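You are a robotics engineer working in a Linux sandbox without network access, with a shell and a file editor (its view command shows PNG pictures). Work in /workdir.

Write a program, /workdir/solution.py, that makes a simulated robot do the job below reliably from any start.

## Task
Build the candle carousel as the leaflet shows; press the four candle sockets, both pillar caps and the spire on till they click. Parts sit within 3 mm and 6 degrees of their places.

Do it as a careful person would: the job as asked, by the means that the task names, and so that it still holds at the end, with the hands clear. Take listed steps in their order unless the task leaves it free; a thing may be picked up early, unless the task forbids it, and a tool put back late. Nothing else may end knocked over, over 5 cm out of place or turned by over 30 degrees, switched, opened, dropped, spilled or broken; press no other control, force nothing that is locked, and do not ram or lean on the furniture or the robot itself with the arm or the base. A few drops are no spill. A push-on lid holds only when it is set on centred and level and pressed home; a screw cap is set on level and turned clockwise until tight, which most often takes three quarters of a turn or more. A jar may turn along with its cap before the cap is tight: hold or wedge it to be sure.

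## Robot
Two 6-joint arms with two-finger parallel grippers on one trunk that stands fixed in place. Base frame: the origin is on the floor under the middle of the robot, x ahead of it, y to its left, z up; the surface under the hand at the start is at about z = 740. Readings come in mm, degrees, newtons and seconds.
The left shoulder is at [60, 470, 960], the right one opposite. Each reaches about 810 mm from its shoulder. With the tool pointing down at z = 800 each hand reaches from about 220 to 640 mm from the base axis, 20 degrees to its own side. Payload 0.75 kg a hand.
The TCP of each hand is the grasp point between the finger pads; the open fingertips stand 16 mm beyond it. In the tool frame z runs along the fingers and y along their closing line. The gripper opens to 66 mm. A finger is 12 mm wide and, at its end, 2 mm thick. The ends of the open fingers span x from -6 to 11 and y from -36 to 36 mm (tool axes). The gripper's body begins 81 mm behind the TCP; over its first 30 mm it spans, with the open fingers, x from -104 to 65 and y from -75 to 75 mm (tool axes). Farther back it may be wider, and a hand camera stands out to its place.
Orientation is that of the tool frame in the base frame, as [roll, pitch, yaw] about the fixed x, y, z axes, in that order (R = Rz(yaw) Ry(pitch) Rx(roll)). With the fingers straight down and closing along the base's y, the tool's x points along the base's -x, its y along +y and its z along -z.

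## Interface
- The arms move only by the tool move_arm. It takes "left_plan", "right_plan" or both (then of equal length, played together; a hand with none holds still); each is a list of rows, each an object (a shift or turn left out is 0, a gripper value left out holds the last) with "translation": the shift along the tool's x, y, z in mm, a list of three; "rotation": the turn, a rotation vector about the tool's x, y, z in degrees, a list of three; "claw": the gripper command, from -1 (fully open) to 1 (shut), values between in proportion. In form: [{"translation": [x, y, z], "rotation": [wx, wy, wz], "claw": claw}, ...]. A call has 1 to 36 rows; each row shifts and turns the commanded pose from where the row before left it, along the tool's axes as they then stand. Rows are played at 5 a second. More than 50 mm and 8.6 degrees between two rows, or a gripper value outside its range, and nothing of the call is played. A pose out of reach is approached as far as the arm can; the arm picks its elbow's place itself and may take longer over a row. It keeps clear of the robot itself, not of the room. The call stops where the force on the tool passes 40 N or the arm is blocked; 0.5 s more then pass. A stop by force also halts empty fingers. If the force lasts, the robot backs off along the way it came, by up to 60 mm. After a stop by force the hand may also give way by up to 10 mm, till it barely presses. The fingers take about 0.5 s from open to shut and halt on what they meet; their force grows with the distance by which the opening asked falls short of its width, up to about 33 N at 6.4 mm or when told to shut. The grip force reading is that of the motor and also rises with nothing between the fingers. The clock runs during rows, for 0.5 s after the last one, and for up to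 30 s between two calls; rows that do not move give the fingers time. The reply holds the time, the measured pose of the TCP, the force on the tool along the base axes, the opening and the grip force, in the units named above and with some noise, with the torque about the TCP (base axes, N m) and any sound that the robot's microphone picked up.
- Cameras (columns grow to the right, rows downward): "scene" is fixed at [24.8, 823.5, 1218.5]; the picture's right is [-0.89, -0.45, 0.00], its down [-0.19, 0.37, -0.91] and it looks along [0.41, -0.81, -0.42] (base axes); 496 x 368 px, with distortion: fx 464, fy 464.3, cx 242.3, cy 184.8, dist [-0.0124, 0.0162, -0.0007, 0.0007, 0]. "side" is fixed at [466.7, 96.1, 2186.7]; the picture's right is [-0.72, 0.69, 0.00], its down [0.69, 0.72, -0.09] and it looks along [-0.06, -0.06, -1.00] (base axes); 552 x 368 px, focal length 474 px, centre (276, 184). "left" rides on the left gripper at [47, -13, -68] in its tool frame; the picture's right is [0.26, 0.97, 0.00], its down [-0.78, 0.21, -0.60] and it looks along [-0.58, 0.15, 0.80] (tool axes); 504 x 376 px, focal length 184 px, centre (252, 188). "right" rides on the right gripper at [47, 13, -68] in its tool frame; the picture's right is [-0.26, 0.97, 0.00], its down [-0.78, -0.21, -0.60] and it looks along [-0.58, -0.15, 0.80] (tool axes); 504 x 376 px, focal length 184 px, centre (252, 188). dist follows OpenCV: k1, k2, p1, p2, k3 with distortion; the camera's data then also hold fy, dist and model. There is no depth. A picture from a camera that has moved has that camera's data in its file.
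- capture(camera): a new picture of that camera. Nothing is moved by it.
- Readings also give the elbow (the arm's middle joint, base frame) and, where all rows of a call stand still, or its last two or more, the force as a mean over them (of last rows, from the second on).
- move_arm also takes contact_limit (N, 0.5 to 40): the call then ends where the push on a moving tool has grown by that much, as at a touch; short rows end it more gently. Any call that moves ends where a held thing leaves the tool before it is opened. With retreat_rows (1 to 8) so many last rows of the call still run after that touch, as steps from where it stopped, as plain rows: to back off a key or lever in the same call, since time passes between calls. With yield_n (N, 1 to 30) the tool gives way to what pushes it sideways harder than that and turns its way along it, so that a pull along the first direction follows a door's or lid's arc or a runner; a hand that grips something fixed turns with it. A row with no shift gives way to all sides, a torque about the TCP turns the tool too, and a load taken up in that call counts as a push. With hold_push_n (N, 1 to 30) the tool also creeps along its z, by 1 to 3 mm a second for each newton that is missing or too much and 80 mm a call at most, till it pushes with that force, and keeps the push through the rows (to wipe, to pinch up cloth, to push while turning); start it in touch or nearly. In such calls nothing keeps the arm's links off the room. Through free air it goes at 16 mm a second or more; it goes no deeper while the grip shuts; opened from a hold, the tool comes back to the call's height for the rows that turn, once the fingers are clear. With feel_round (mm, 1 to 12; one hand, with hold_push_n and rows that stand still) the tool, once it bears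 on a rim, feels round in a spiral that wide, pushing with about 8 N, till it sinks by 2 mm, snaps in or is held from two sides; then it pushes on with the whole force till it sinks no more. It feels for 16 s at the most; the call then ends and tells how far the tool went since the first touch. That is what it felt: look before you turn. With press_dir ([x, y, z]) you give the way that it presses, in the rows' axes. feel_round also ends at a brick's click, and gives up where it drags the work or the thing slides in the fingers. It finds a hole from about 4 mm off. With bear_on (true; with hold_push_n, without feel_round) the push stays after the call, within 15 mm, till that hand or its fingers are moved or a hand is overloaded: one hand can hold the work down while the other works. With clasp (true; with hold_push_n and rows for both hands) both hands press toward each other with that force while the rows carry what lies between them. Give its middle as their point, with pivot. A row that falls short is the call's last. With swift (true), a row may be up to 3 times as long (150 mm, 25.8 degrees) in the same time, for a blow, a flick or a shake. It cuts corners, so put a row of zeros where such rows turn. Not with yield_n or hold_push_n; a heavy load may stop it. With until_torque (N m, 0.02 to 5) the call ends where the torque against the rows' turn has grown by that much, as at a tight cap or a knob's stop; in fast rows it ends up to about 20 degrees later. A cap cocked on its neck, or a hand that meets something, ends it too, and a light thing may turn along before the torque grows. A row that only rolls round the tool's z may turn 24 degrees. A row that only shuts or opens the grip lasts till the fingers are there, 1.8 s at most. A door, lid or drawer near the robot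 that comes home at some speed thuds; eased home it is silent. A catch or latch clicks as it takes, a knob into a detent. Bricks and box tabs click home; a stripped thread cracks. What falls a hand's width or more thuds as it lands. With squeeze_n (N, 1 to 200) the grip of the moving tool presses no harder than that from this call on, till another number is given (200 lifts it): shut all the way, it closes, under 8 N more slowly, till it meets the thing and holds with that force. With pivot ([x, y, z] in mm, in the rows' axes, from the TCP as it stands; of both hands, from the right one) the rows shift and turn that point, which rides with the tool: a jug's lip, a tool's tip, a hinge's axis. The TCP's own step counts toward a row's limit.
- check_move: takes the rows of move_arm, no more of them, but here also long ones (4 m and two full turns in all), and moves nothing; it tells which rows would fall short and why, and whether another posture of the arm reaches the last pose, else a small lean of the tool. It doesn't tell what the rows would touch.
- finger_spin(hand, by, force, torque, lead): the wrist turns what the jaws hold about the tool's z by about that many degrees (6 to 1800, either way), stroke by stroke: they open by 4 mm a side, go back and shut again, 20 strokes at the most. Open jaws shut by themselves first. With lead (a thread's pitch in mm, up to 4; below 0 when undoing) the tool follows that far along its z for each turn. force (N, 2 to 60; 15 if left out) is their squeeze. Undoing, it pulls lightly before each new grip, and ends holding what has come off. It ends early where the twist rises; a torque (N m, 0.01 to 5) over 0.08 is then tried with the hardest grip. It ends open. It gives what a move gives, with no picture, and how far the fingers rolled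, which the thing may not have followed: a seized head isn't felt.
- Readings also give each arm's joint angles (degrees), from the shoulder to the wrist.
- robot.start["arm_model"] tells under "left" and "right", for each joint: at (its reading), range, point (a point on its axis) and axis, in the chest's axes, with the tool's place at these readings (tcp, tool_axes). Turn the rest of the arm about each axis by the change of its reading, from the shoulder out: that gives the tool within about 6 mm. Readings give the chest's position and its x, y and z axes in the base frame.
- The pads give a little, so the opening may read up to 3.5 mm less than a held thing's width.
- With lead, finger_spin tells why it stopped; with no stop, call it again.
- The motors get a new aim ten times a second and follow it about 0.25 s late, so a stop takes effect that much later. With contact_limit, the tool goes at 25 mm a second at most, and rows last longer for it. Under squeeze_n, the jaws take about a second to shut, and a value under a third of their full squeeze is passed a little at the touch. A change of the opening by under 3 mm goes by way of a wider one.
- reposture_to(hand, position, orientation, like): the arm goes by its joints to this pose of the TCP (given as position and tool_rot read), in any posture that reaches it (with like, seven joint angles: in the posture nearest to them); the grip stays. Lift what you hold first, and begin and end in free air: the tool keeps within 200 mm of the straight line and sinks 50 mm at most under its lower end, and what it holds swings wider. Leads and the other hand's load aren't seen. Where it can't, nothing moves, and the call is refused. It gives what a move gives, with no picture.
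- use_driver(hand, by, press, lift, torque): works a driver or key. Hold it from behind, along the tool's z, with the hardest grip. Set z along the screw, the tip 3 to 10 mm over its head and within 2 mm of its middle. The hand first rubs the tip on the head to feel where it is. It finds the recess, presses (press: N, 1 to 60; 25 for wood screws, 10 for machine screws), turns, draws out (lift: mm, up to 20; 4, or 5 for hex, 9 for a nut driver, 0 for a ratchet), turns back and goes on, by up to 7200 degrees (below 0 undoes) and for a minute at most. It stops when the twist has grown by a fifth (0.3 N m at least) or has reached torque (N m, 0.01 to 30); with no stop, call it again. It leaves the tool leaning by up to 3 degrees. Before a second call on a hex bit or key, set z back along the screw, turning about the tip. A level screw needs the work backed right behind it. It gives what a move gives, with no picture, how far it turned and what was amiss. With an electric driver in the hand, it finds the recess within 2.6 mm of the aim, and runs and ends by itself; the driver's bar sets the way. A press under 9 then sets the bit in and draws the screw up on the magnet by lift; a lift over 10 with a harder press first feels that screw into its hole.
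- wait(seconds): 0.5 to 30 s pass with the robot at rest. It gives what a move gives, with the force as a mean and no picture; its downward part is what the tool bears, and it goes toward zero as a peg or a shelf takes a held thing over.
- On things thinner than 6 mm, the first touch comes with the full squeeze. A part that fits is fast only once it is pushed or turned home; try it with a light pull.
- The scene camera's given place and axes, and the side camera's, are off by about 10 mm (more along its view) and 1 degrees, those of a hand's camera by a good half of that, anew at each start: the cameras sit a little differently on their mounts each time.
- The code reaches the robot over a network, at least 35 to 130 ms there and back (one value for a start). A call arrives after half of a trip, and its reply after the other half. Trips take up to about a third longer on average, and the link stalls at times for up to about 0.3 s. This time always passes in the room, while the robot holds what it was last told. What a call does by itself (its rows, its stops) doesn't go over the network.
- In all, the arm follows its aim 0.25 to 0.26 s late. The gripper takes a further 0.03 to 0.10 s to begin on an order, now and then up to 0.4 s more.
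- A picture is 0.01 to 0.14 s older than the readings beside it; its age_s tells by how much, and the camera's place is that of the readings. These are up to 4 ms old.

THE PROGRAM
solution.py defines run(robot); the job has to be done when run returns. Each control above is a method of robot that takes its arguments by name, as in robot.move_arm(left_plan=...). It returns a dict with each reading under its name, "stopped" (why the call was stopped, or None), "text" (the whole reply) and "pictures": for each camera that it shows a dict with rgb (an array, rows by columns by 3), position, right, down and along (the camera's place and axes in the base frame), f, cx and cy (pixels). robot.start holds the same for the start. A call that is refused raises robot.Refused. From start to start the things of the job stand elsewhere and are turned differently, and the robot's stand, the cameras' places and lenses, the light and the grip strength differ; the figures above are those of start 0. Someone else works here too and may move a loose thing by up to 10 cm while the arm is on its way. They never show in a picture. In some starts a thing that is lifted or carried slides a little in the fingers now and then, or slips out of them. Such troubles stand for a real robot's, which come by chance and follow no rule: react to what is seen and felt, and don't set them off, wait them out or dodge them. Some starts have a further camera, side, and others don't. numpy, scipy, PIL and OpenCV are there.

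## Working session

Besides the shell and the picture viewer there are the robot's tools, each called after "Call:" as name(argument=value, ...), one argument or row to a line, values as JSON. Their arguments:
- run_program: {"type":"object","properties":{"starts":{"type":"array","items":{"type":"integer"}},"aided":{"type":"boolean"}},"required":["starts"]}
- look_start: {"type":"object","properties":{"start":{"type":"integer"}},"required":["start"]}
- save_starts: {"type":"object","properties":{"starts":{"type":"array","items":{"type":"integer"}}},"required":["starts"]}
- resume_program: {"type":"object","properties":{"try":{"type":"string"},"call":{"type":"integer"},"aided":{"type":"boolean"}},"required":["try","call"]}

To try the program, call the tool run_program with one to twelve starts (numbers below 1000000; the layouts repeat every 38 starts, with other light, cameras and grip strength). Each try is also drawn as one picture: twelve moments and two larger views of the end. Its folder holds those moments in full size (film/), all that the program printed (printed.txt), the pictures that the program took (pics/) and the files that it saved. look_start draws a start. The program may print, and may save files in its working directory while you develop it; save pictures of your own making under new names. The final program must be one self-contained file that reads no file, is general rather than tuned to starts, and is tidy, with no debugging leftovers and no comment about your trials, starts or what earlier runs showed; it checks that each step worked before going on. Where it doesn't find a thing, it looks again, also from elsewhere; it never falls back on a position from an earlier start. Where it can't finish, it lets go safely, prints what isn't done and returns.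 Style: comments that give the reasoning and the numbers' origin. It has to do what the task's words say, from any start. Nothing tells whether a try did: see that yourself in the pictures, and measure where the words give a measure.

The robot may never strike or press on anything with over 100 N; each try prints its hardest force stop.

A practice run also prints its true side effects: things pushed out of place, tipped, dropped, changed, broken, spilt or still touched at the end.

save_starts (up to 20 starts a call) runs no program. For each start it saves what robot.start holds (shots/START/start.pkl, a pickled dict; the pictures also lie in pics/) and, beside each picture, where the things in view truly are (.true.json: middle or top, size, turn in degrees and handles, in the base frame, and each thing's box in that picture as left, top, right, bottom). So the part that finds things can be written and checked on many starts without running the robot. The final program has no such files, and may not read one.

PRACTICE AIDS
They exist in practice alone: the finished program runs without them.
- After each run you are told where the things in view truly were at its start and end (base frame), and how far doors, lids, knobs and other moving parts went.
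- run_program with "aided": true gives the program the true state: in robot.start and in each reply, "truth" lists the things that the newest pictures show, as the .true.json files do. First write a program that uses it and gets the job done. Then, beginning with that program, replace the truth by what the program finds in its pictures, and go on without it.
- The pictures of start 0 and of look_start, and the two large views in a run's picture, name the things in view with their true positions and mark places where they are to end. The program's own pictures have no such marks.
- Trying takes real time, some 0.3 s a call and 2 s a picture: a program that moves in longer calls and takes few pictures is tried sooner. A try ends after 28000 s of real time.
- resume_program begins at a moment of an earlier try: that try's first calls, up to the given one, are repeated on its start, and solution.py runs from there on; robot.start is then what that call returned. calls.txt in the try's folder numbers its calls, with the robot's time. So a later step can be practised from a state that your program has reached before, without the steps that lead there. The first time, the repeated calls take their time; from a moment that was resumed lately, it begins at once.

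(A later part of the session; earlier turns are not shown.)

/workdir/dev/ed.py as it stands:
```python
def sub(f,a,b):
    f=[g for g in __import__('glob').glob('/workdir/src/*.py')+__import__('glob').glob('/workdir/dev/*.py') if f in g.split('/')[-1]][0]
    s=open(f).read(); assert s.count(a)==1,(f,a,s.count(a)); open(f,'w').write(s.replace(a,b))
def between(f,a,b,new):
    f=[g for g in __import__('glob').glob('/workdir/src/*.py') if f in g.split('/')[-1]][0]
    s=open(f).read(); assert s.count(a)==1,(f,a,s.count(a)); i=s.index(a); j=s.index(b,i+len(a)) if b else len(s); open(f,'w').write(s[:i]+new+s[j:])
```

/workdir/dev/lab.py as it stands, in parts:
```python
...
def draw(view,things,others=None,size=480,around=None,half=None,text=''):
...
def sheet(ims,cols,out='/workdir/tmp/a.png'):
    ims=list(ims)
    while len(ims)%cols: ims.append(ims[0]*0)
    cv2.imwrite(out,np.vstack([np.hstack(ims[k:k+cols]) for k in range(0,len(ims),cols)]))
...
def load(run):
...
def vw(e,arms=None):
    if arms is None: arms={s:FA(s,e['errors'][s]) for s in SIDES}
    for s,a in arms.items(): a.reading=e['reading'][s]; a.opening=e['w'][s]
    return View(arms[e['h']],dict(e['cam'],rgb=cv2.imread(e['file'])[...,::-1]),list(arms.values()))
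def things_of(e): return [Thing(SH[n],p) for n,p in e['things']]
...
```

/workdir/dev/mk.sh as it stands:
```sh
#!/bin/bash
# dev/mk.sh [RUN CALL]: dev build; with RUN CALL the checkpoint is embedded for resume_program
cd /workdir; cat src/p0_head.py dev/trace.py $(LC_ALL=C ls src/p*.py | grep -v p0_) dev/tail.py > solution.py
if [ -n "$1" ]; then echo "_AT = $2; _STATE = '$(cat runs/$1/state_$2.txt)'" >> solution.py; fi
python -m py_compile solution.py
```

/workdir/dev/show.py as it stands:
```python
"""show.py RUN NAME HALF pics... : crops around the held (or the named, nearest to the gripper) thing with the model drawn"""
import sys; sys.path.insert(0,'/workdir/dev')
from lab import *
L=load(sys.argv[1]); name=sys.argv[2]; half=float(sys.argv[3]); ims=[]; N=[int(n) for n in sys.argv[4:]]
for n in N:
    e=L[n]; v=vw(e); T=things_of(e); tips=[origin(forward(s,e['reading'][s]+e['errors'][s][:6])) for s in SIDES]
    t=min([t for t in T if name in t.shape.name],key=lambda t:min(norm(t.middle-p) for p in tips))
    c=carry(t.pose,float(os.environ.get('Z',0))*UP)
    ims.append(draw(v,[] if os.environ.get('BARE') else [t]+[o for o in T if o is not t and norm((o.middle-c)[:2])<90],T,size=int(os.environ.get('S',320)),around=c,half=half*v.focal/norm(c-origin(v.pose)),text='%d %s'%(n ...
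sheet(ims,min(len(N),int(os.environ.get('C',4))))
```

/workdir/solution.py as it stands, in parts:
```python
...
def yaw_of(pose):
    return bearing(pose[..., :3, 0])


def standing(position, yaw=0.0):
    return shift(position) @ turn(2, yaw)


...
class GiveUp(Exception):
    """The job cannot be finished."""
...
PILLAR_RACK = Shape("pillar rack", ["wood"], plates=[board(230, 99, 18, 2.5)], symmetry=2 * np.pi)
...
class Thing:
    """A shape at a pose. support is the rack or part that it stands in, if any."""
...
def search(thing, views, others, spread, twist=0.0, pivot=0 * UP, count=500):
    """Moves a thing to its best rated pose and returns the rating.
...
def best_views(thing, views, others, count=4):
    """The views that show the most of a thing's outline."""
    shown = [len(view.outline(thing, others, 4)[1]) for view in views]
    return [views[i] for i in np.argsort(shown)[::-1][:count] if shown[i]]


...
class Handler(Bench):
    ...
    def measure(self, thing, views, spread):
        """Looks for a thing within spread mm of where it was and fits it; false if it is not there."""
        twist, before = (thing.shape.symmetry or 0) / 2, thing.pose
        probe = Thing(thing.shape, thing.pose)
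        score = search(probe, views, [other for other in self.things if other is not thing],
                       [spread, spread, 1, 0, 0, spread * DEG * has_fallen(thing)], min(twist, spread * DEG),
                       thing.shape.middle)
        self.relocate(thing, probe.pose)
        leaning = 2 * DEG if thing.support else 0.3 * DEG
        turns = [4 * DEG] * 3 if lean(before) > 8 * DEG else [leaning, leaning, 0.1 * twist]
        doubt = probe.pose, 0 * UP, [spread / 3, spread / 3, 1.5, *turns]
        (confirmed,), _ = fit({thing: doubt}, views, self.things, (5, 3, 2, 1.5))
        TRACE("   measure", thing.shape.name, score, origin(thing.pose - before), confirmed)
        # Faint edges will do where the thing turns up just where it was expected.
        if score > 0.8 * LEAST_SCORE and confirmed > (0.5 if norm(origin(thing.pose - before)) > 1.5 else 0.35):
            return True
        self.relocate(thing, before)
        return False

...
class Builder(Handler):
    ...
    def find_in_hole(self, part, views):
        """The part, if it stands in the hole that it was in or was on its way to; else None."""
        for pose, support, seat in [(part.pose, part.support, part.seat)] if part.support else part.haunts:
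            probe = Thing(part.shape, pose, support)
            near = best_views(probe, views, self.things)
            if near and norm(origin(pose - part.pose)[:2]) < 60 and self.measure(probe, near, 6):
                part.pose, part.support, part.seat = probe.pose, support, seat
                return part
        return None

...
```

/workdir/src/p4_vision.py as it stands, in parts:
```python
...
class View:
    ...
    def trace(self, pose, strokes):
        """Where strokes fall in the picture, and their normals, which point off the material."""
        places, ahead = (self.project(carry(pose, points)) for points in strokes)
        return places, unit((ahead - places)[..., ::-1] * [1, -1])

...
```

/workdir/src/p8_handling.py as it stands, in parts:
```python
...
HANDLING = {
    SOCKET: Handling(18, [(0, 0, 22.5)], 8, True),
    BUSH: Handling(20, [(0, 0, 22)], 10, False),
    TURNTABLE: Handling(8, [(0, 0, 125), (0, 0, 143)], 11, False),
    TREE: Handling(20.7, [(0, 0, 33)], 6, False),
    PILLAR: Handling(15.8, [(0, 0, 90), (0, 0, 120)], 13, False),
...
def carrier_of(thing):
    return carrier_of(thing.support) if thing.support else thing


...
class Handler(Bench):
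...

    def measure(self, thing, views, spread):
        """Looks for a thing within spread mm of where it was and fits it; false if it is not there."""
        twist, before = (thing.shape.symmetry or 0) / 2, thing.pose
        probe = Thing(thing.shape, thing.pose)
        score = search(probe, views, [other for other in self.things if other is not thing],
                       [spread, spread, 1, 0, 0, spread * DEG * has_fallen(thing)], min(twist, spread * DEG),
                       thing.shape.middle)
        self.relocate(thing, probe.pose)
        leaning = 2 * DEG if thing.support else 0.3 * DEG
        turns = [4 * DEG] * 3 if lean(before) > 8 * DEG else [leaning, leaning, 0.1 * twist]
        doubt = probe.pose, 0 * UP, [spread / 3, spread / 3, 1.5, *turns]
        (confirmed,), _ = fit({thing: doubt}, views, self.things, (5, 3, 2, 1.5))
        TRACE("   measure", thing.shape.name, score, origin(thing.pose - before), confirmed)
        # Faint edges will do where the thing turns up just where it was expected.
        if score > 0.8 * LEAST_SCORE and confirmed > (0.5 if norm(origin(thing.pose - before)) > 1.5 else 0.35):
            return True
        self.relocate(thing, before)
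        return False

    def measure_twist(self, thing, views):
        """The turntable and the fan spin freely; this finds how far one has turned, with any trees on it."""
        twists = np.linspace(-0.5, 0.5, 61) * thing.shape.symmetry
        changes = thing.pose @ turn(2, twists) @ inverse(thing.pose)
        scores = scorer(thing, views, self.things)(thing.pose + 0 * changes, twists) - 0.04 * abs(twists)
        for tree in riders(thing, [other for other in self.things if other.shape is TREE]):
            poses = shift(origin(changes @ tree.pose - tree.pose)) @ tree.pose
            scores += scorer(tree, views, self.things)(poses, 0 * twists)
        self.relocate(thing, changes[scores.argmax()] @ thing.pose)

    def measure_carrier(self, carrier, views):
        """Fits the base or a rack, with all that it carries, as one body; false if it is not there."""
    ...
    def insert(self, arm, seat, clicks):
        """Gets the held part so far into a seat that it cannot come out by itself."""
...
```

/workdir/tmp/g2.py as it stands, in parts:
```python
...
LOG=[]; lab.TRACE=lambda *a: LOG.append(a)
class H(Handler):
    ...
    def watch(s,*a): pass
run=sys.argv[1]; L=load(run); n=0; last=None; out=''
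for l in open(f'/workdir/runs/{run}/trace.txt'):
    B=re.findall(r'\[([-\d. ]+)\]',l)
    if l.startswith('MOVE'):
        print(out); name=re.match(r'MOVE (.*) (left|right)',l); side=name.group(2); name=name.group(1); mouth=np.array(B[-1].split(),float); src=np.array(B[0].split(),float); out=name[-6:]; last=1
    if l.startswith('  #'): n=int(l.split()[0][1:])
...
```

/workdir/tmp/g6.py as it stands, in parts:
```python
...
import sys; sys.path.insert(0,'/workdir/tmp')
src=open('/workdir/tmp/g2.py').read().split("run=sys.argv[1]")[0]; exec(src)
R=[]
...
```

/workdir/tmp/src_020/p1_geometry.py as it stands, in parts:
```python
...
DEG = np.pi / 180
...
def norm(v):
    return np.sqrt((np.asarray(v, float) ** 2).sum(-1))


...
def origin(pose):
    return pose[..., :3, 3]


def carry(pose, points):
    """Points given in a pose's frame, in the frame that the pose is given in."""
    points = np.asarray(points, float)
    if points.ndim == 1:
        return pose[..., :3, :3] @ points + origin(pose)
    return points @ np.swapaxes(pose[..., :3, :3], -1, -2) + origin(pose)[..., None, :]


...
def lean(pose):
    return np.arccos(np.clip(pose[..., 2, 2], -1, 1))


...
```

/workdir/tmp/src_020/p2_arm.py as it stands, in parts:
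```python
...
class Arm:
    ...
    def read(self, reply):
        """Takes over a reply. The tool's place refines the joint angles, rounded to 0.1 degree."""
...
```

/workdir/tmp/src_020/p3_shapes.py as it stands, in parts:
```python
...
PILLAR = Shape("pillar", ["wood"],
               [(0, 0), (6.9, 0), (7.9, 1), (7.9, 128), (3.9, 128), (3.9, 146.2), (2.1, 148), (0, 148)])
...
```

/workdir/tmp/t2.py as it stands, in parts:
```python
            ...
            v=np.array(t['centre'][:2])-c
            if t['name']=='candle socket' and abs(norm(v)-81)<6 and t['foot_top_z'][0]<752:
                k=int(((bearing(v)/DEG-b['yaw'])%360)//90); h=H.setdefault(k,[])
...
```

```bash
cd /workdir; grep -v "inch\|travel\|viewpoint\|candidate" runs/020_start200/trace.txt | awk '/#78 /{f=1} f{print} /#103 /{exit}' | cut -c1-130 | tr '\n' '~' | sed 's/~  #/ #/g' | tr '~' '\n' | grep -v "measure \(tree\|pillar cap\|fan\|candle\|turnt\|bush\|spire\|cross\)\|trials"| head -60; Z=60 S=300 python dev/show.py 020_start200 "pillar rack" 130 80 81 84 87
```

```text
  #78 left
   carrier [0.3 -0.5 0.7 0.2 0.2 -0.2] 0.86
   gauge 0.51 [89.9 90.2] off [-0.1 -0.0 0.4] lean 0.67 None
PLACED tree [-0.1 -0.0 0.4] 0.67 True 
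STATE 478 t 890.90 real 838.14 cpu 32.40
MOVE pillar right cost 5.48 tilt 50 [594.5 -154.1 741.8] [410.2 98.5 758.9] final #79 right
   carrier [-1.2 -0.7 -0.1 -0.1 0.3 -0.3] 0.82
   measure pillar 0.35 [-1.6 -1.1 0.2] 0.67 #80 right
   measure pillar 0.05 [0.4 4.2 0.3] 0.24
TROUBLE the pillar is not where it was #81 right #82 right
   measure pillar rack 0.66 [0.4 -0.6 -0.4] 0.91
   measure pillar 0.49 [0.4 0.8 0.6] 0.86
   measure pillar 0.22 [4.2 5.4 0.3] 0.40
   measure pillar 0.22 [3.7 5.5 0.0] 0.43
FOUND pillar [630.2 -160.3 765.4] 90.00 0.79
   measure pillar 0.35 [0.2 -1.4 -0.8] 0.42
FOUND pillar [602.2 -148.0 757.6] 0.00 0.79
   measure pillar 0.35 [-0.6 -1.4 -0.4] 0.66
STATE 500 t 943.50 real 872.91 cpu 34.26
MOVE pillar right cost 5.37 tilt 50 [601.5 -149.4 757.2] [410.2 98.5 758.9] final #83 right
   measure pillar 0.27 [2.2 6.4 1.7] 0.52 #84 right
   measure pillar 0.31 [-2.2 -4.2 0.8] 0.44
TROUBLE the pillar is not where it was #85 right #86 right
   measure base 0.71 [0.4 -1.0 -0.8] 0.89
   measure pillar rack 0.72 [-0.2 0.4 1.4] 0.97
   measure pillar 0.52 [0.6 0.4 -0.8] 0.93
   measure pillar 0.30 [0.3 -3.1 -0.4] 0.51
STATE 518 t 980.40 real 896.81 cpu 35.50
MOVE pillar right cost 4.67 tilt 46 [604.1 -146.1 758.5] [405.3 97.6 758.1] final #87 right
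   measure pillar 0.28 [-0.6 0.6 -1.3] 0.78 #88 right
   measure pillar 0.30 [-0.1 -0.0 0.5] 0.64
   measure pillar 0.34 [0.4 0.5 0.2] 0.76
  shut 14.50 moved [0.2 3.1 2.3] #89 right #90 left
   carrier [-0.0 1.6 0.9 0.3 0.2 -4.2] 0.83
   gauge 0.33 [84.0 95.2] off [-20.2 -3.9 22.5] lean 9.90 [1.7 -0.3 8.4 -0.2 10.7 -0.2] #91 right #92 left
   carrier [-1.4 0.1 1.1 0.4 0.3 -1.0] 0.83
   gauge 0.41 [89.3 94.3] off [-6.8 -2.0 12.7] lean 3.60 [6.9 -0.1 4.6 -2.2 3.4 -1.5] #93 right #94 left
   carrier [0.5 -0.4 0.9 0.4 0.2 -0.9] 0.84
   gauge 0.41 [90.8 95.4] off [-3.4 -3.7 17.7] lean 0.96 [-0.3 0.1 0.5 1.1 0.1 0.5] #95 right #96 left
   carrier [0.4 -0.4 0.5 0.5 0.3 -0.4] 0.80
   gauge 0.41 [93.5 94.8] off [-0.5 0.9 19.2] lean 1.95 [-0.5 0.0 0.4 2.2 0.1 1.4]
  stir [0.5 2.3 -1.1]
  stirred [-5.2 -0.6 -11.4]
  lowered 7.44 of 13 [0.3 2.3 -7.4] False 7.47 #97 right #98 left
   carrier [-0.3 0.1 0.6 0.5 0.3 -0.6] 0.80
   gauge 0.39 [92.5 96.0] off [-1.2 -2.6 16.0] lean 2.33 [-0.3 0.0 -0.5 0.1 0.3 -0.6] #99 right #100 left
   carrier [-0.2 0.0 0.7 0.5 0.3 -0.5] 0.80
   gauge 0.42 [93.9 97.1] off [-1.5 0.6 19.0] lean 0.34 [0.0 0.1 -0.1 0.0 -0.0 -0.0]
  stir [0.3 0.2 -0.0]
  stirred [-6.7 -2.6 -7.2]
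  lowered 12.56 of 13 [1.4 0.7 -12.6] False 7.50 #101 right #102 left
   carrier [1.0 -1.0 0.2 0.5 0.3 -0.3] 0.78
   gauge 0.37 [86.2 92.1] off [0.5 -0.0 0.2] lean 0.44 None
PLACED pillar [0.5 -0.0 0.2] 0.44 True 
STATE 586 t 1085.80 real 1005.68 cpu 40.40
MOVE pillar right cost 2.02 tilt 30 [609.4 -101.0 744.0] [403.4 -45.6 757.9] final #103 right
```

View /workdir/tmp/a.png

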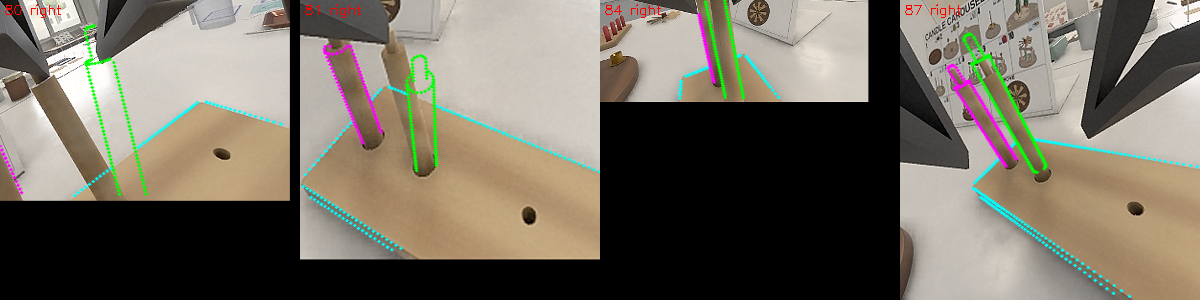

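```bash
cd /workdir && grep -n "#5[5-6] " -A3 runs/020_start200/trace.txt | grep "carrier\|measure" | head; awk '/MOVE pillar right cost 5.48/{f=1} f{print} /#80 /{exit}' runs/020_start200/trace.txt | cut -c1-140;  python - <<'E'
import sys; sys.path.insert(0,'/workdir/dev')
from lab import *
L=load('020_start200'); ims=[]
for n in (24,55,79,80,81,82):
    T=things_of(L[n]); print(n,[(origin(t.pose).round(1),round(lean(t.pose)/DEG,1)) for t in T if t.shape is PILLAR])
for n in (9,55,79,80,81,82):
    T=things_of(L[max(n,24)]); v=vw(L[n]); P=[t for t in T if t.shape is PILLAR]; c=np.array([602,-130,820.])
    ims.append(draw(v,P,T,size=380,around=c,half=110*v.focal/norm(c-origin(v.pose)),text=str(n)))
sheet(ims,3)
E
```

```text
411-   carrier [0.1 0.5 -2.1 0.2 -0.2 0.1] 0.86
412-   measure turntable 0.74 [0.1 -0.0 -0.3] 0.92
415-   measure turntable 0.77 [-0.2 -0.3 0.6] 0.96
416-   measure turntable 0.76 [0.1 0.0 -0.1] 0.95
MOVE pillar right cost 5.48 tilt 50 [594.5 -154.1 741.8] [410.2 98.5 758.9] final
  viewpoint right 2.25 180.63 0.00
  travel right [583.9 -241.1 850.5] gap 12.16 miss [-0.6 0.3 0.6 0.2 0.3 -0.3]
  #79 right
   carrier [-1.2 -0.7 -0.1 -0.1 0.3 -0.3] 0.82
   measure pillar 0.35 [-1.6 -1.1 0.2] 0.67
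  travel right [584.4 -165.3 862.2] gap 4.56 miss [-6.6 -6.0 -23.6 -1.9 3.0 -0.4]
  #80 right
24 [(array([ 609.2, -101.7,  743.3]), np.float64(0.0)), (array([ 594.5, -154.6,  743.4]), np.float64(0.0))]
55 [(array([ 609.2, -101.7,  743.3]), np.float64(0.0)), (array([ 594.5, -154.6,  743.4]), np.float64(0.0))]
79 [(array([ 609.1, -101.2,  741.9]), np.float64(0.3)), (array([ 594.5, -154.1,  741.8]), np.float64(0.3))]
80 [(array([ 608.4, -102. ,  743.3]), np.float64(0.3)), (array([ 591.9, -156. ,  743.8]), np.float64(7.0))]
81 [(array([ 608.4, -102. ,  743.3]), np.float64(0.3)), (array([ 591.9, -156. ,  743.8]), np.float64(7.0))]
82 [(array([ 608.4, -102. ,  743.3]), np.float64(0.3)), (array([ 591.9, -156. ,  743.8]), np.float64(7.0))]
```

View /workdir/tmp/a.png

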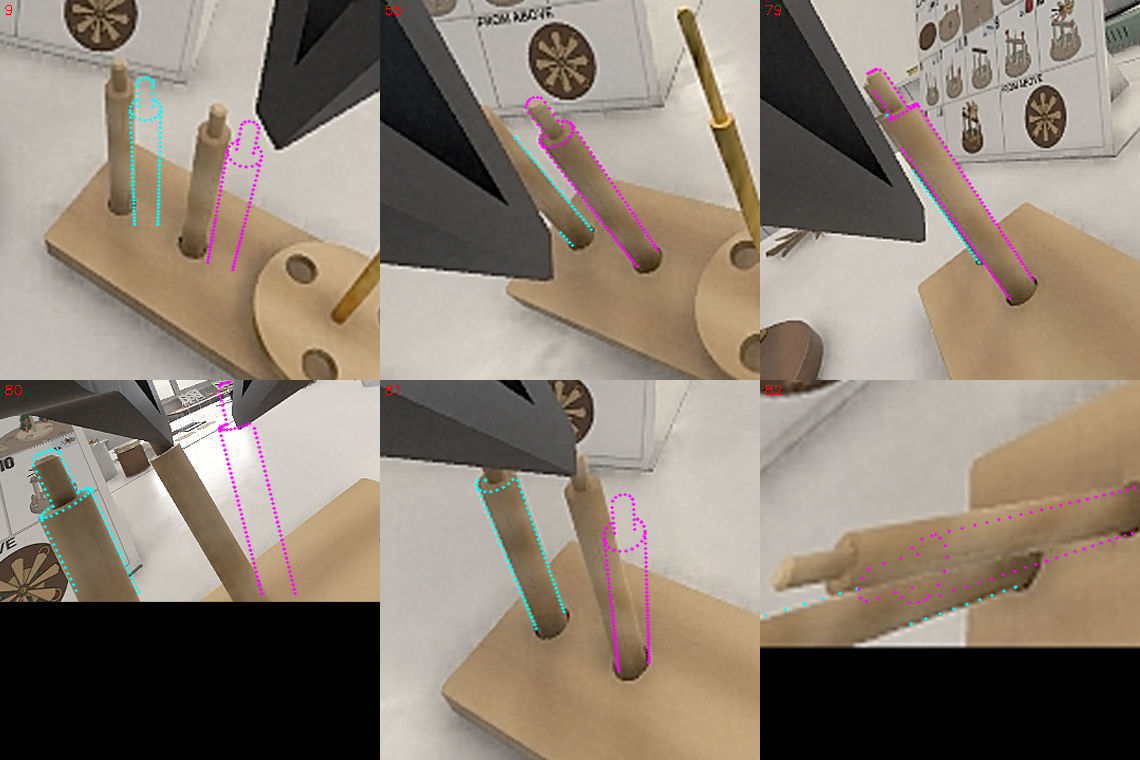

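```bash
cd /workdir && cat > tmp/t4.py <<'E'
import sys; sys.path.insert(0,'/workdir/tmp')
src=open('/workdir/tmp/g2.py').read().split("run=sys.argv[1]")[0]; exec(src)
import inspect as I, textwrap
code=open('/workdir/src/p8_handling.py').read(); code=textwrap.dedent(code[code.index('    def measure(self'):code.index('    def measure_twist')])
M={}
for L_ in (2,0.7,0.3):
    d={}; exec(code.replace('leaning = 2 * DEG','leaning = %s * DEG'%L_),vars(lab),d); M[L_]=d['measure']
R=collections.defaultdict(list)
for run in sys.argv[1:]:
    L=load(run); last=None
    for l in open(f'/workdir/runs/{run}/trace.txt'):
        B=re.findall(r'\[([-\d. ]+)\]',l)
        if l.startswith('MOVE'): name=re.match(r'MOVE (.*) (left|right)',l).group(1); sr=np.array(B[0].split(),float); last=0
        if l.startswith('  #') and last is not None:
            n=int(l.split()[0][1:]); last+=1
            if last==2 and name in('pillar','candle','candle socket','turntable'):
              for k,m in M.items():
                h=H(L[n-1]); part=min([t for t in h.things if t.shape.name==name],key=lambda t:norm(origin(t.pose)-sr)); part.built=False
                if not part.support: continue
                v=vw(L[n-1],h.A); h.measure_carrier(carrier_of(part),[v]); p0=carry(part.pose,HANDLING[part.shape].pinches[0])
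                ok=m(h,part,[v],2) or m(h,part,[v],10); l1=lean(part.pose)/DEG; p1=carry(part.pose,HANDLING[part.shape].pinches[0]); v2=vw(L[n],h.A)
                ok=ok and m(h,part,[v2],9) and m(h,part,[v2,v],6); p2=carry(part.pose,HANDLING[part.shape].pinches[0])
                R[name,k].append((ok,l1,lean(part.pose)/DEG,norm((p2-p1)[:2]),norm((p2-p0)[:2]),LOG[-1][-1]))
for k in sorted(R):
    v=np.array(R[k]); print(k,len(v),'ok %.2f'%v[:,0].mean(),'med',np.median(v[:,1:],0),'max',v[:,1:5].max(0),'minc %.2f'%v[:,5].min())
E
(python tmp/t4.py 020_start200 020_start191 020_start193 020_start196 020_start197 020_start198 > tmp/o1 & python tmp/t4.py 020_start207 020_start215 020_start217 020_start219 020_start225 020_start190 >tmp/o2; wait); cat tmp/o1 tmp/o2
```

```text
('candle', 0.3) 27 ok 1.00 med [0.29 0.27 0.57 0.38 0.9 ] max [0.61 1.81 4.15 5.58] minc 0.74
('candle', 0.7) 27 ok 1.00 med [0.3  0.35 0.6  0.47 0.89] max [1.36 2.9  1.67 4.01] minc 0.79
('candle', 2) 27 ok 1.00 med [0.51 0.65 0.57 0.51 0.88] max [2.45 2.97 1.96 4.02] minc 0.80
('candle socket', 0.3) 24 ok 1.00 med [0.4  0.27 0.28 0.48 0.92] max [1.45 0.85 1.69 1.92] minc 0.73
('candle socket', 0.7) 24 ok 1.00 med [0.29 0.24 0.28 0.5  0.92] max [1.04 0.6  1.71 1.92] minc 0.74
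('candle socket', 2) 24 ok 1.00 med [0.36 0.23 0.29 0.51 0.92] max [1.72 0.59 1.78 1.92] minc 0.75
('pillar', 0.3) 12 ok 0.92 med [0.36 0.22 1.04 0.94 0.84] max [0.85 0.76 2.49 3.43] minc 0.28
('pillar', 0.7) 12 ok 0.92 med [0.41 0.49 0.89 0.95 0.84] max [1.13 0.86 1.84 3.18] minc 0.34
('pillar', 2) 12 ok 0.92 med [0.47 0.58 0.82 1.02 0.84] max [ 6.96  6.96  2.34 12.85] minc 0.24
('turntable', 0.3) 6 ok 1.00 med [0.13 0.15 0.27 0.44 0.95] max [0.22 0.2  0.64 0.69] minc 0.94
('turntable', 0.7) 6 ok 1.00 med [0.14 0.15 0.24 0.43 0.95] max [0.2  0.2  0.47 0.68] minc 0.93
('turntable', 2) 6 ok 1.00 med [0.13 0.14 0.23 0.43 0.95] max [0.2  0.23 0.43 0.67] minc 0.93
('candle', 0.3) 29 ok 1.00 med [0.34 0.44 0.51 0.74 0.88] max [0.72 0.69 2.4  1.71] minc 0.67
('candle', 0.7) 29 ok 1.00 med [0.38 0.65 0.55 0.65 0.88] max [0.73 1.17 1.72 1.61] minc 0.70
('candle', 2) 29 ok 1.00 med [0.51 1.08 0.55 0.55 0.87] max [0.95 3.6  1.56 1.43] minc 0.80
('candle socket', 0.3) 24 ok 1.00 med [0.38 0.19 0.29 0.4  0.94] max [1.32 0.74 1.22 1.66] minc 0.81
('candle socket', 0.7) 24 ok 1.00 med [0.31 0.19 0.29 0.39 0.94] max [1.04 0.65 1.23 1.67] minc 0.81
('candle socket', 2) 24 ok 1.00 med [0.36 0.2  0.32 0.39 0.94] max [3.34 0.64 1.27 1.67] minc 0.81
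('pillar', 0.3) 12 ok 1.00 med [0.28 0.27 0.69 0.9  0.82] max [0.42 0.53 3.83 2.66] minc 0.76
('pillar', 0.7) 12 ok 1.00 med [0.31 0.67 0.66 1.07 0.82] max [0.63 1.36 3.6  2.53] minc 0.77
('pillar', 2) 12 ok 1.00 med [0.32 0.75 0.91 1.01 0.84] max [1.74 2.16 3.26 2.35] minc 0.81
('turntable', 0.3) 6 ok 1.00 med [0.18 0.14 0.51 0.62 0.95] max [0.96 0.6  1.17 2.81] minc 0.94
('turntable', 0.7) 6 ok 1.00 med [0.14 0.14 0.45 0.61 0.95] max [0.6  0.55 0.66 2.97] minc 0.94
('turntable', 2) 6 ok 1.00 med [0.15 0.14 0.44 0.6  0.95] max [0.53 0.55 0.47 2.96] minc 0.94
```

```bash
cd /workdir && python - <<'E'
import sys; sys.path.insert(0,'dev')
from ed import *
sub('p8','leaning = 2 * DEG if thing.support else 0.3 * DEG','leaning = 0.8 * DEG if thing.support else 0.3 * DEG  # one picture alone tells a lean poorly')
sub('p9','''            probe = Thing(part.shape, pose, support)
            near = best_views(probe, views, self.things)
''','''            probe = Thing(part.shape, standing(origin(pose), yaw_of(pose)), support)
            near = best_views(probe, views, self.things)
            search(probe, near, self.things, [2, 2, 4, 8 * DEG, 8 * DEG, 0])  # it may have stuck askew
''')
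E
python - <<'E' | grep -v candidate
import sys; sys.path.insert(0,'/workdir/dev')
from lab import *
L=load('020_start200'); T=things_of(L[82]); P=min([t for t in T if t.shape is PILLAR],key=lambda t:origin(t.pose)[1]); T.remove(P); P.support=[t for t in T if t.shape is PILLAR_RACK][0]
class B(Builder):
    def __init__(s): s.things=T
print(B().find_in_hole(P,[vw(L[81]),vw(L[82])]) is P,origin(P.pose),lean(P.pose)/DEG)
E
dev/mk.sh && cat >> solution.py <<'E'
_prep = Builder.prepare
def _p2(self): _prep(self); raise GiveUp("dev stop")
Builder.prepare = _p2
E
```

```text
   measure pillar 0.45 [0.31 0.05 0.03] 0.80
True [ 593.72 -155.9   743.55] 8.868816946257887
```

Call:
run_program(
  starts=[183,197,225,207],
  aided=true,
)

```text
start 183: the program ran to its end; ended at 375 s after 190 calls; force stops 0; side effects: none; picture: runs/022_start183/film.png
truly, at the start (base frame, mm): carousel base middle [569.0, 49.0, 749.0], turned 6.0 degrees; red candle middle [415.0, 390.0, 780.0], turned -93.0 degrees; red candle middle [412.0, 334.0, 780.0], turned -93.0 degrees; red candle middle [409.0, 278.0, 780.0], turned -93.0 degrees; red candle middle [406.0, 222.0, 780.0], turned -93.0 degrees; spindle bush middle [462.0, -153.0, 750.0], turned 127.0 degrees; turntable middle [591.0, -259.0, 844.0], turned -92.0 degrees; wooden tree middle [609.0, 217.0, 766.0], turned 140.0 degrees; wooden tree middle [332.0, 84.0, 766.0], turned -69.0 degrees; wooden tree middle [713.0, -283.0, 766.0], turned 26.0 degrees; pillar middle [597.0, -114.0, 818.0], turned -92.0 degrees; pillar middle [594.0, -169.0, 818.0], turned -92.0 degrees; cross bar middle [412.0, -317.0, 745.0], turned 141.0 degrees; carousel fan middle [590.0, 386.0, 756.0], turned 59.0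 degrees; candle socket middle [359.0, 393.0, 763.0], turned -93.0 degrees; candle socket middle [356.0, 337.0, 763.0], turned -93.0 degrees
truly, at the end (base frame, mm): carousel base middle [412.0, 7.0, 749.0], turned 5.0 degrees; red candle middle [415.0, 390.0, 780.0], turned -93.0 degrees; red candle middle [412.0, 334.0, 780.0], turned -93.0 degrees; red candle middle [409.0, 278.0, 780.0], turned -93.0 degrees; red candle middle [406.0, 222.0, 780.0], turned -93.0 degrees; spindle bush middle [462.0, -153.0, 750.0], turned 127.0 degrees; turntable middle [591.0, -259.0, 844.0], turned -92.0 degrees; wooden tree middle [609.0, 217.0, 766.0], turned 140.0 degrees; wooden tree middle [498.0, 204.0, 766.0], turned -40.0 degrees; wooden tree middle [713.0, -283.0, 766.0], turned 26.0 degrees; pillar middle [597.0, -114.0, 818.0], turned -92.0 degrees; pillar middle [594.0, -169.0, 818.0], turned -92.0 degrees; cross bar middle [412.0, -317.0, 745.0], turned 141.0 degrees; carousel fan middle [590.0, 386.0, 756.0], turned 59.0 degrees; candle socket middle [359.0, 393.0, 763.0], turned -93.0 degrees; candle socket middle [356.0, 337.0, 763.0], turned -93.0 degrees
Not finished (dev stop). Still to be fitted: 4 x candle socket, 1 x bush, 1 x turntable, 3 x tree, 2 x pillar, 4 x candle, 1 x cross bar, 2 x pillar cap, 1 x fan, 1 x spire

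start 197: the program ran to its end; ended at 380 s after 194 calls; force stops 0; side effects: none; picture: runs/022_start197/film.png
truly, at the start (base frame, mm): carousel base middle [603.0, 75.0, 749.0], turned -88.0 degrees; red candle middle [484.0, 463.0, 780.0], turned -100.0 degrees; red candle middle [475.0, 408.0, 780.0], turned -100.0 degrees; red candle middle [465.0, 352.0, 780.0], turned -100.0 degrees; red candle middle [456.0, 297.0, 780.0], turned -100.0 degrees; spindle bush middle [521.0, -211.0, 750.0], turned 109.0 degrees; turntable middle [602.0, -237.0, 844.0], turned -91.0 degrees; wooden tree middle [541.0, -353.0, 766.0], turned 111.0 degrees; wooden tree middle [718.0, -253.0, 766.0], turned 102.0 degrees; wooden tree middle [457.0, 52.0, 766.0], turned 132.0 degrees; pillar middle [606.0, -92.0, 818.0], turned -91.0 degrees; pillar middle [604.0, -147.0, 818.0], turned -91.0 degrees; cross bar middle [465.0, -193.0, 745.0], turned -100.0 degrees; carousel fan middle [642.0, 340.0, 756.0], turned 11.0 degrees; candle socket middle [429.0, 472.0, 763.0], turned -100.0 degrees; candle socket middle [420.0, 417.0, 763.0], turned -100.0 degrees
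truly, at the end (base frame, mm): carousel base middle [454.0, 33.0, 749.0], turned -83.0 degrees; red candle middle [484.0, 463.0, 780.0], turned -100.0 degrees; red candle middle [475.0, 408.0, 780.0], turned -100.0 degrees; red candle middle [465.0, 352.0, 780.0], turned -100.0 degrees; red candle middle [456.0, 297.0, 780.0], turned -100.0 degrees; spindle bush middle [521.0, -211.0, 750.0], turned 109.0 degrees; turntable middle [602.0, -237.0, 844.0], turned -91.0 degrees; wooden tree middle [541.0, -353.0, 766.0], turned 111.0 degrees; wooden tree middle [718.0, -253.0, 766.0], turned 102.0 degrees; wooden tree middle [412.0, 204.0, 766.0], turned 143.0 degrees; pillar middle [606.0, -92.0, 818.0], turned -91.0 degrees; pillar middle [604.0, -147.0, 818.0], turned -91.0 degrees; cross bar middle [465.0, -193.0, 745.0], turned -100.0 degrees; carousel fan middle [642.0, 340.0, 756.0], turned 11.0 degrees; candle socket middle [429.0, 472.0, 763.0], turned -100.0 degrees; candle socket middle [420.0, 417.0, 763.0], turned -100.0 degrees
Not finished (dev stop). Still to be fitted: 4 x candle socket, 1 x bush, 1 x turntable, 3 x tree, 2 x pillar, 4 x candle, 1 x cross bar, 2 x pillar cap, 1 x fan, 1 x spire

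start 225: the program ran to its end; ended at 380 s after 200 calls; force stops 0; side effects: none; picture: runs/022_start225/film.png
truly, at the start (base frame, mm): carousel base middle [580.0, 145.0, 749.0], turned 96.0 degrees; red candle middle [412.0, 440.0, 780.0], turned -87.0 degrees; red candle middle [415.0, 384.0, 780.0], turned -87.0 degrees; red candle middle [418.0, 328.0, 780.0], turned -87.0 degrees; red candle middle [421.0, 272.0, 780.0], turned -87.0 degrees; spindle bush middle [580.0, -348.0, 750.0], turned 166.0 degrees; turntable middle [642.0, -222.0, 844.0], turned -91.0 degrees; wooden tree middle [390.0, -177.0, 766.0], turned 121.0 degrees; wooden tree middle [340.0, 68.0, 766.0], turned -171.0 degrees; wooden tree middle [372.0, -60.0, 766.0], turned -95.0 degrees; pillar middle [643.0, -77.0, 818.0], turned -91.0 degrees; pillar middle [643.0, -132.0, 818.0], turned -91.0 degrees; cross bar middle [489.0, -37.0, 745.0], turned 155.0 degrees; carousel fan middle [596.0, 378.0, 756.0], turned 1.0 degrees; candle socket middle [356.0, 437.0, 763.0], turned -87.0 degrees; candle socket middle [359.0, 381.0, 763.0], turned -87.0 degrees
truly, at the end (base frame, mm): carousel base middle [399.0, -8.0, 749.0], turned 91.0 degrees; red candle middle [412.0, 440.0, 780.0], turned -87.0 degrees; red candle middle [415.0, 384.0, 780.0], turned -87.0 degrees; red candle middle [418.0, 328.0, 780.0], turned -87.0 degrees; red candle middle [421.0, 272.0, 780.0], turned -87.0 degrees; spindle bush middle [580.0, -348.0, 750.0], turned 166.0 degrees; turntable middle [642.0, -222.0, 844.0], turned -91.0 degrees; wooden tree middle [390.0, -177.0, 766.0], turned 121.0 degrees; wooden tree middle [500.0, 287.0, 766.0], turned -131.0 degrees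; wooden tree middle [539.0, -431.0, 766.0], turned -155.0 degrees; pillar middle [643.0, -77.0, 818.0], turned -91.0 degrees; pillar middle [643.0, -132.0, 818.0], turned -91.0 degrees; cross bar middle [519.0, -218.0, 745.0], turned -89.0 degrees; carousel fan middle [596.0, 378.0, 756.0], turned 1.0 degrees; candle socket middle [356.0, 437.0, 763.0], turned -87.0 degrees; candle socket middle [359.0, 381.0, 763.0], turned -87.0 degrees
Not finished (dev stop). Still to be fitted: 4 x candle socket, 1 x bush, 1 x turntable, 3 x tree, 2 x pillar, 4 x candle, 1 x cross bar, 2 x pillar cap, 1 x fan, 1 x spire

start 207: the program ran to its end; ended at 316 s after 169 calls; force stops 0; side effects: none; picture: runs/022_start207/film.png
truly, at the start (base frame, mm): carousel base middle [480.0, 113.0, 749.0], turned -90.0 degrees; red candle middle [343.0, 433.0, 780.0], turned -82.0 degrees; red candle middle [351.0, 378.0, 780.0], turned -82.0 degrees; red candle middle [359.0, 322.0, 780.0], turned -82.0 degrees; red candle middle [367.0, 267.0, 780.0], turned -82.0 degrees; spindle bush middle [325.0, -109.0, 750.0], turned -105.0 degrees; turntable middle [536.0, -229.0, 844.0], turned -91.0 degrees; wooden tree middle [344.0, 16.0, 766.0], turned -161.0 degrees; wooden tree middle [402.0, -27.0, 766.0], turned -2.0 degrees; wooden tree middle [646.0, 64.0, 766.0], turned 175.0 degrees; pillar middle [539.0, -84.0, 818.0], turned -91.0 degrees; pillar middle [538.0, -139.0, 818.0], turned -91.0 degrees; cross bar middle [389.0, -274.0, 745.0], turned 150.0 degrees; carousel fan middle [632.0, 424.0, 756.0], turned -170.0 degrees; candle socket middle [287.0, 425.0, 763.0], turned -82.0 degrees; candle socket middle [295.0, 370.0, 763.0], turned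 -82.0 degrees
truly, at the end (base frame, mm): carousel base middle [388.0, 12.0, 749.0], turned -92.0 degrees; red candle middle [343.0, 433.0, 780.0], turned -82.0 degrees; red candle middle [351.0, 378.0, 780.0], turned -82.0 degrees; red candle middle [359.0, 322.0, 780.0], turned -82.0 degrees; red candle middle [367.0, 267.0, 780.0], turned -82.0 degrees; spindle bush middle [325.0, -109.0, 750.0], turned -105.0 degrees; turntable middle [536.0, -229.0, 844.0], turned -91.0 degrees; wooden tree middle [527.0, 304.0, 766.0], turned -112.0 degrees; wooden tree middle [535.0, -365.0, 766.0], turned -52.0 degrees; wooden tree middle [646.0, 64.0, 766.0], turned 175.0 degrees; pillar middle [539.0, -84.0, 818.0], turned -91.0 degrees; pillar middle [538.0, -139.0, 818.0], turned -91.0 degrees; cross bar middle [389.0, -274.0, 745.0], turned 150.0 degrees; carousel fan middle [632.0, 424.0, 756.0], turned -170.0 degrees; candle socket middle [287.0, 425.0, 763.0], turned -82.0 degrees; candle socket middle [295.0, 370.0, 763.0], turned -82.0 degrees
Not finished (dev stop). Still to be fitted: 4 x candle socket, 1 x bush, 1 x turntable, 3 x tree, 2 x pillar, 4 x candle, 1 x cross bar, 2 x pillar cap, 1 x fan, 1 x spire
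```

```bash
cd /workdir; for f in runs/022_*/trace.txt; do echo -n "$(echo $f | cut -c6-17) z/x/F:"; grep "^  leg" $f | tr -d '[]' | awk '{printf " %.0f/%.0f/%.0f",$4,$2,$8; p=$5" "$6" "$7} END{printf " pull %s",p}'; echo; grep "STATION\|DRAWN\|TROUBLE" $f | tr '\n' ' '; echo; done; cat src/p6_planning.py | head -60; sed -n 1,60p src/p3_shapes.py
```

```text
022_start183 z/x/F: 3/3/11 3/7/12 3/4/10 4/2/8 4/1/8 4/2/9 4/2/9 4/1/9 5/-0/9 5/-0/9 5/1/10 pull -3.2 -1.3 -5.0
STATION [565.3 45.5 740.0] [404.0 4.0 740.0] 5.73 DRAWN [407.8 4.3 739.0] 5.40 
022_start197 z/x/F: 1/3/12 2/6/11 3/5/10 3/2/11 3/3/10 3/-0/11 4/3/9 4/3/10 4/0/11 4/-1/8 pull -3.3 -1.0 -5.0
STATION [601.1 71.4 740.0] [452.0 36.0 740.0] 91.94 DRAWN [451.2 30.8 739.9] 96.77 
022_start207 z/x/F: 1/5/7 1/15/12 1/2/11 1/1/9 1/3/13 1/1/12 2/6/15 2/-3/8 2/-2/12 2/5/16 pull -3.7 -3.2 -4.5
STATION [469.8 115.3 740.0] [372.0 12.0 740.0] 89.71 DRAWN [378.2 14.6 739.0] 87.98 
022_start225 z/x/F: 1/4/11 3/4/8 4/4/8 4/1/10 5/4/11 5/-2/10 5/2/9 5/2/11 6/1/10 5/-4/8 5/10/20 5/21/19 5/-13/18 pull -3.8 -3.5 -5.0
STATION [581.4 144.1 740.0] [412.0 4.0 740.0] 95.54 DRAWN [400.6 -7.7 740.2] 90.77 

# ---------------------------------------------------------------------------
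# Planning: how far a posture keeps from everything, which postures suit a job,
# and by which way the arm gets there.
# ---------------------------------------------------------------------------
# Roughly how many mm some part of the hand travels for a radian of each joint.
JOINT_LEVERS = np.array([600, 550, 400, 150, 220, 110])
# The spindle in its rack is the tallest thing on the table.
ABOVE_EVERYTHING = TABLE + 200
# Within this the robot's guard against meeting its own body cuts moves short.
TRUNK = solid(box_corners((-200, 160), (-340, 340), (0, 1400)))


def forearm_points(frames):
    elbow, wrist = origin(frames[2]), origin(frames[3])
    return np.stack([wrist + share * (elbow - wrist) for share in np.linspace(0.1, 1, 8)], -2)


def strain(q):
    """A cost for postures near a joint's limit or with the wrist rolled far round."""
    room = np.minimum(q - JOINT_LOW, JOINT_HIGH - q)
    cost = (np.array([12, 12, 24, 12, 15, 12]) * DEG / (room.clip(0) + 6 * DEG)) ** 2
    return np.where(room.min(-1) > 0, cost.sum(-1) + 0.25 * q[..., 3] ** 2 + 0.3 * q[..., 5] ** 2, np.inf)


class Space:
    """The room as one arm has to respect it, for one opening and one load.

    rival is the other arm, load is (shape, its pose in the tool).
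    The very ends of the fingers are left out: they are meant to come close to what is below.
    """

    def __init__(self, side, opening, things, rival=None, load=None, floor=TABLE):
        self.side, self.floor = side, floor
        self.solids, self.probes = hand_shape(side, round(opening), 8)[0], hand_shape(side, round(opening), 2)[1]
        if load:
            self.solids = np.r_[self.solids, load[0].bulk @ inverse(load[1])]
            self.probes = np.r_[self.probes, carry(load[1], load[0].skin[::3])]
        self.points = np.concatenate([np.zeros((0, 3))] + [thing.skin for thing in things])
        self.broad = np.concatenate([[TRUNK, solid(box_corners((0, 2000), (-2000, 2000), (0, floor)))]]
                                    + [thing.shape.broad @ inverse(thing.pose) for thing in things])
        if rival:
            frames = joint_frames(rival.side, rival.q)
            solids, points = hand_shape(rival.side, round(rival.opening))
            # The other arm counts as 12 mm bigger all round, as both arms are off a little.
            cube = box_corners(*[(-1, 1)] * 3)
            self.points = np.r_[self.points, carry(frames[-1], points + 12 * unit(points - [0, 0, -100])),
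                                (forearm_points(frames)[:, None] + 35 * cube).reshape(-1, 3)]
            self.broad = np.r_[self.broad, (solids - [0, 0, 0, 12]) @ inverse(frames[-1])]

    def clearance(self, q, far=45):
        """The least distance (mm, up to far) from anything, for each of a list of postures."""
        frames = joint_frames(self.side, q)
        low, high = self.probes.min(0) - far, self.probes.max(0) + far
        gaps = []
        for tool, forearm in zip(frames[-1], forearm_points(frames)):
            local = (self.points - origin(tool)) @ tool[:3, :3]
            local = local[((local > low) & (local < high)).all(1)]
            tall = self.points[self.points[:, 2] > forearm[:, 2].min() - far - 35]
            gaps.append(min(distance_to(self.solids, local).min(initial=far),
# ---------------------------------------------------------------------------
# Shapes of the parts and of the hand, measured from close pictures. A shape's
# origin is the middle of its underside. A solid is a convex body given by planes
# (normal, offset), padded to one length so that many can be tested at once.
# ---------------------------------------------------------------------------
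PLANES = 18


def solid(corners):
    planes = np.unique(ConvexHull(corners).equations.round(5), axis=0)
    return np.resize(planes, (PLANES, 4))


def box_corners(xs, ys, zs):
    return np.array(list(itertools.product(xs, ys, zs)), float)


def ring(radius, z, count):
    return radius * heading(np.arange(count) * 2 * np.pi / count) + z * UP


def distance_to(solids, points):
    """From each point to the nearest solid; negative inside, and too small off a corner."""
    planes = np.swapaxes(solids, 0, 1).reshape(-1, 4).astype(np.float32)
    heights = planes @ np.r_[points.T, np.ones((1, len(points)))].astype(np.float32)
    return heights.reshape(PLANES, len(solids), -1).max(0).min(0) if len(points) else np.zeros(0)


class Shape:
    """A turned profile of (radius, z) and flat plates, with round holes (x, y, z, radius) on top.

    A plate is (pose, outline, thickness), its outline running anticlockwise.
    """

    def __init__(self, name, colours, profile=(), plates=(), holes=(), symmetry=None):
        self.name, self.colours, self.symmetry = name, colours, symmetry
        self.profile = np.array(profile, float).reshape(-1, 2)
        self.holes = np.array(holes, float).reshape(-1, 4)
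        slopes = np.diff(self.profile, axis=0)
        self.normals = unit(np.c_[slopes[:, 1], -slopes[:, 0]])
        solids, bulk, broad, skin, ridges = [], [], [], [], []
        for (r0, z0), (r1, z1) in zip(self.profile, self.profile[1:]):
            if z1 > z0:
                solids.append(solid(np.r_[ring(max(r0, 0.1), z0, 16), ring(max(r1, 0.1), z1, 16)]))
                bulk.append(solid(np.r_[ring(max(r0, r1), z0, 16), ring(max(r0, r1), z1, 16)]))
                broad.append(max(r0, r1) > 20)
                levels = np.linspace([r0, z0], [r1, z1], int((z1 - z0) / 7) + 2)
                skin += [ring(r, z, int(r / 1.5) + 3) for r, z in levels]
        for pose, outline, thickness in plates:
            low = carry(pose, np.c_[outline, np.zeros(len(outline))])
            top = pose[:3, 2]
            high = low + thickness * top
            solids.append(solid(np.r_[low, high]))
            bulk.append(solids[-1])
            broad.append(True)
            walls = unit(np.cross(np.roll(low, -1, 0) - low, top))
            for rim, face in ((high, top), (low, -top)):
                for a, b, wall in zip(rim, np.roll(rim, -1, 0), walls):
                    ridges.append((a, b, face, wall, [thickness] * 3))
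                    skin.append(np.linspace(a, b, int(norm(b - a) / 12) + 2)[:-1])
```

```bash
cd /workdir && sed -n 61,141p src/p6_planning.py; sed -n 61,94p src/p3_shapes.py; python -c "import pyflakes" ; python -c "import pycodestyle"
```

```text
                            distance_to(self.broad, carry(tool, self.probes)).min(),
                            cdist(tall, forearm).min(initial=far + 35) - 35))
        return np.array(gaps)

    def best(self, poses, costs=0.0, rise=(0,), least=3, comfortable=10, judge=lambda pose: 0):
        """(cost, pose) of the best tool pose that can also be lifted by each height in rise.

        Poses are looked into in the order of their cheap costs, till none can win any more.
        """
        q = backward(self.side, lift(np.array(rise, float))[:, None] @ poses)
        costs = costs + strain(q).max(0)
        winner = np.inf, None
        for i in np.argsort(costs):
            if costs[i] >= winner[0]:
                break
            gap = self.clearance(q[:, i]).min()
            if gap > least:
                total = costs[i] + max((comfortable / gap) ** 3 - 0.6, 0)
                total += judge(poses[i]) if total < winner[0] else 0
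                winner = min(winner, (total, poses[i]), key=lambda pair: pair[0])
        return winner

    def havens(self, q, extra):
        """Postures above and behind a given one, and so many extra ones anywhere around it."""
        pose = forward(self.side, q)
        back, inward = -pose[:3, 2], -heading(q[0])
        steps = [35 * UP, 80 * UP, 150 * UP, 230 * UP, 45 * back, 110 * back, 190 * back,
                 70 * inward + 20 * UP, 60 * inward + 150 * UP, 130 * inward + 220 * UP]
        scattered = np.random.default_rng(0).normal([0, 0, 50, 0, 0, 0], [60, 60, 50, 0.2, 0.2, 0.3], (extra, 6))
        poses = np.r_[shift(steps) @ pose, nudged(pose, np.r_[scattered, np.zeros((1, 6))])[:extra]]
        postures = backward(self.side, poses)
        postures = postures[(joint_room(postures) > -5 * DEG) & (origin(poses)[:, 2] < TABLE + 380)]
        return postures[self.clearance(postures) > 4]

    def route(self, start, goal, extra=0):
        """Postures a few mm apart from start to goal, and the clearance of each.

        The cheapest chain of straight joint moves is taken, where nearness to things makes a
        move dear. Moves are only looked into once they are part of the cheapest chain.
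        """
        nodes = np.r_[[start, goal], self.havens(start, extra), self.havens(goal, extra),
                      [np.r_[q[0], np.array([-5, 75, 0, 90, 0]) * DEG] for q in (start, goal)]]
        lengths = norm((nodes[:, None] - nodes) * JOINT_LEVERS)
        costs = (lengths + 30) * (1 - np.eye(len(nodes)))
        least = min(3 if extra else 8, self.clearance(nodes[:2]).min() - 1.5)
        checked = {}
        while True:
            previous = dijkstra(costs, indices=1, return_predecessors=True)[1]
            if previous[0] < 0 and extra:
                raise Trouble(f"the {self.side} arm has no free way")
            if previous[0] < 0:
                return self.route(start, goal, 50)
            chain = [0]
            while chain[-1] != 1:
                chain.append(previous[chain[-1]])
            moves = list(zip(chain, chain[1:]))
            if all(move in checked for move in moves):
                return [np.concatenate(column) for column in zip(*(checked[move] for move in moves))]
            for a, b in set(moves) - set(checked):
                path = np.linspace(nodes[a], nodes[b], int(lengths[a, b] / 4) + 2)
                marks, gaps = [0], list(self.clearance(path[:1]))
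                while marks[-1] < len(path) - 1 and gaps[-1] > least:
                    marks.append(min(marks[-1] + 1 + int(max(gaps[-1], 0) / 6), len(path) - 1))
                    gaps.extend(self.clearance(path[marks[-1:]]))
                gaps = np.interp(np.arange(len(path)), marks, gaps)
                checked[a, b], checked[b, a] = (path, gaps), (path[::-1], gaps[::-1])
                dearness = np.mean(np.maximum(40 / gaps.clip(2), 1) ** 2.5) if gaps.min() > least else np.inf
                costs[a, b] = costs[b, a] = lengths[a, b] * dearness + 30


def paced(path, gaps):
    """Picks the rows of a path: short ones near things, where the arm must not cut corners."""
    run = np.r_[0, np.cumsum(norm(np.diff(path, axis=0) * JOINT_LEVERS))]
    limits = np.clip(0.9 * gaps, 6, 40)
    limits[[0, -1]] = 3
    # A stride grows or shrinks by about 6 mm a row, which keeps the soft joints from swinging.
    strides = np.sqrt((limits ** 2 + 12 * abs(run - run[:, None])).min(1))
    rows = np.r_[0, np.cumsum(np.diff(run) / strides[1:])]
    marks = np.linspace(0, rows[-1], int(rows[-1]) + 2)[1:]
    return np.array([np.interp(marks, rows, angles) for angles in path.T]).T

        self.solids = np.array(solids)
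        self.skin = np.unique(np.concatenate(skin).round(1), axis=0)  # points on walls and rims
        self.bulk = np.array(bulk)     # the solids with cones filled out, for distance_to()
        self.broad = self.bulk[broad]  # those with faces too wide for the skin to guard
        self.ridges = np.array(ridges).reshape(-1, 5, 3)
        self.height = self.skin[:, 2].max()
        self.radius = norm(self.skin[:, :2]).max()
        self.middle = self.height / 2 * UP
        self.size = norm(self.skin - self.middle).max()

    def edges(self, eye, spacing):
        """Samples of the edges that face an eye, all in the shape's frame.

        Each row is: point, tangent, a direction into the material, a weight (lower for a
        crease, whose two sides may be shaded alike), and whether a twist of the shape moves it.
        """
        rows = []

        def add(points, tangents, first, second, crease):
            first, second = first + 0 * points, second + 0 * points
            facing = 1 * (((eye - points) * first).sum(1) > 0) + (((eye - points) * second).sum(1) > 0)
            weights = np.array([0, 1, crease])[facing]
            rows.append(np.c_[points, tangents + 0 * points, -first - second, weights][weights > 0])

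        def spokes_for(radius):
            return ring(1, 0, int(2 * np.pi * radius / spacing) + 6)

        for (r, z), below, above in zip(self.profile[1:], self.normals, self.normals[1:]):
            if below[0] * above[1] > below[1] * above[0]:
                out = spokes_for(r)
                add(r * out + z * UP, np.cross(UP, out), below[0] * out + below[1] * UP,
                    above[0] * out + above[1] * UP, 0.5 * (below @ above < 0.4))
        for (r0, z0), (r1, z1), (nr, nz) in zip(self.profile, self.profile[1:], self.normals):
            if nr > 0.2 and abs(r0 - nz * (eye[2] - z0) / nr) < norm(eye[:2]):Traceback (most recent call last):
  File "<string>", line 1, in <module>
    import pyflakes
ModuleNotFoundError: No module named 'pyflakes'
Traceback (most recent call last):
  File "<string>", line 1, in <module>
    import pycodestyle
ModuleNotFoundError: No module named 'pycodestyle'
```

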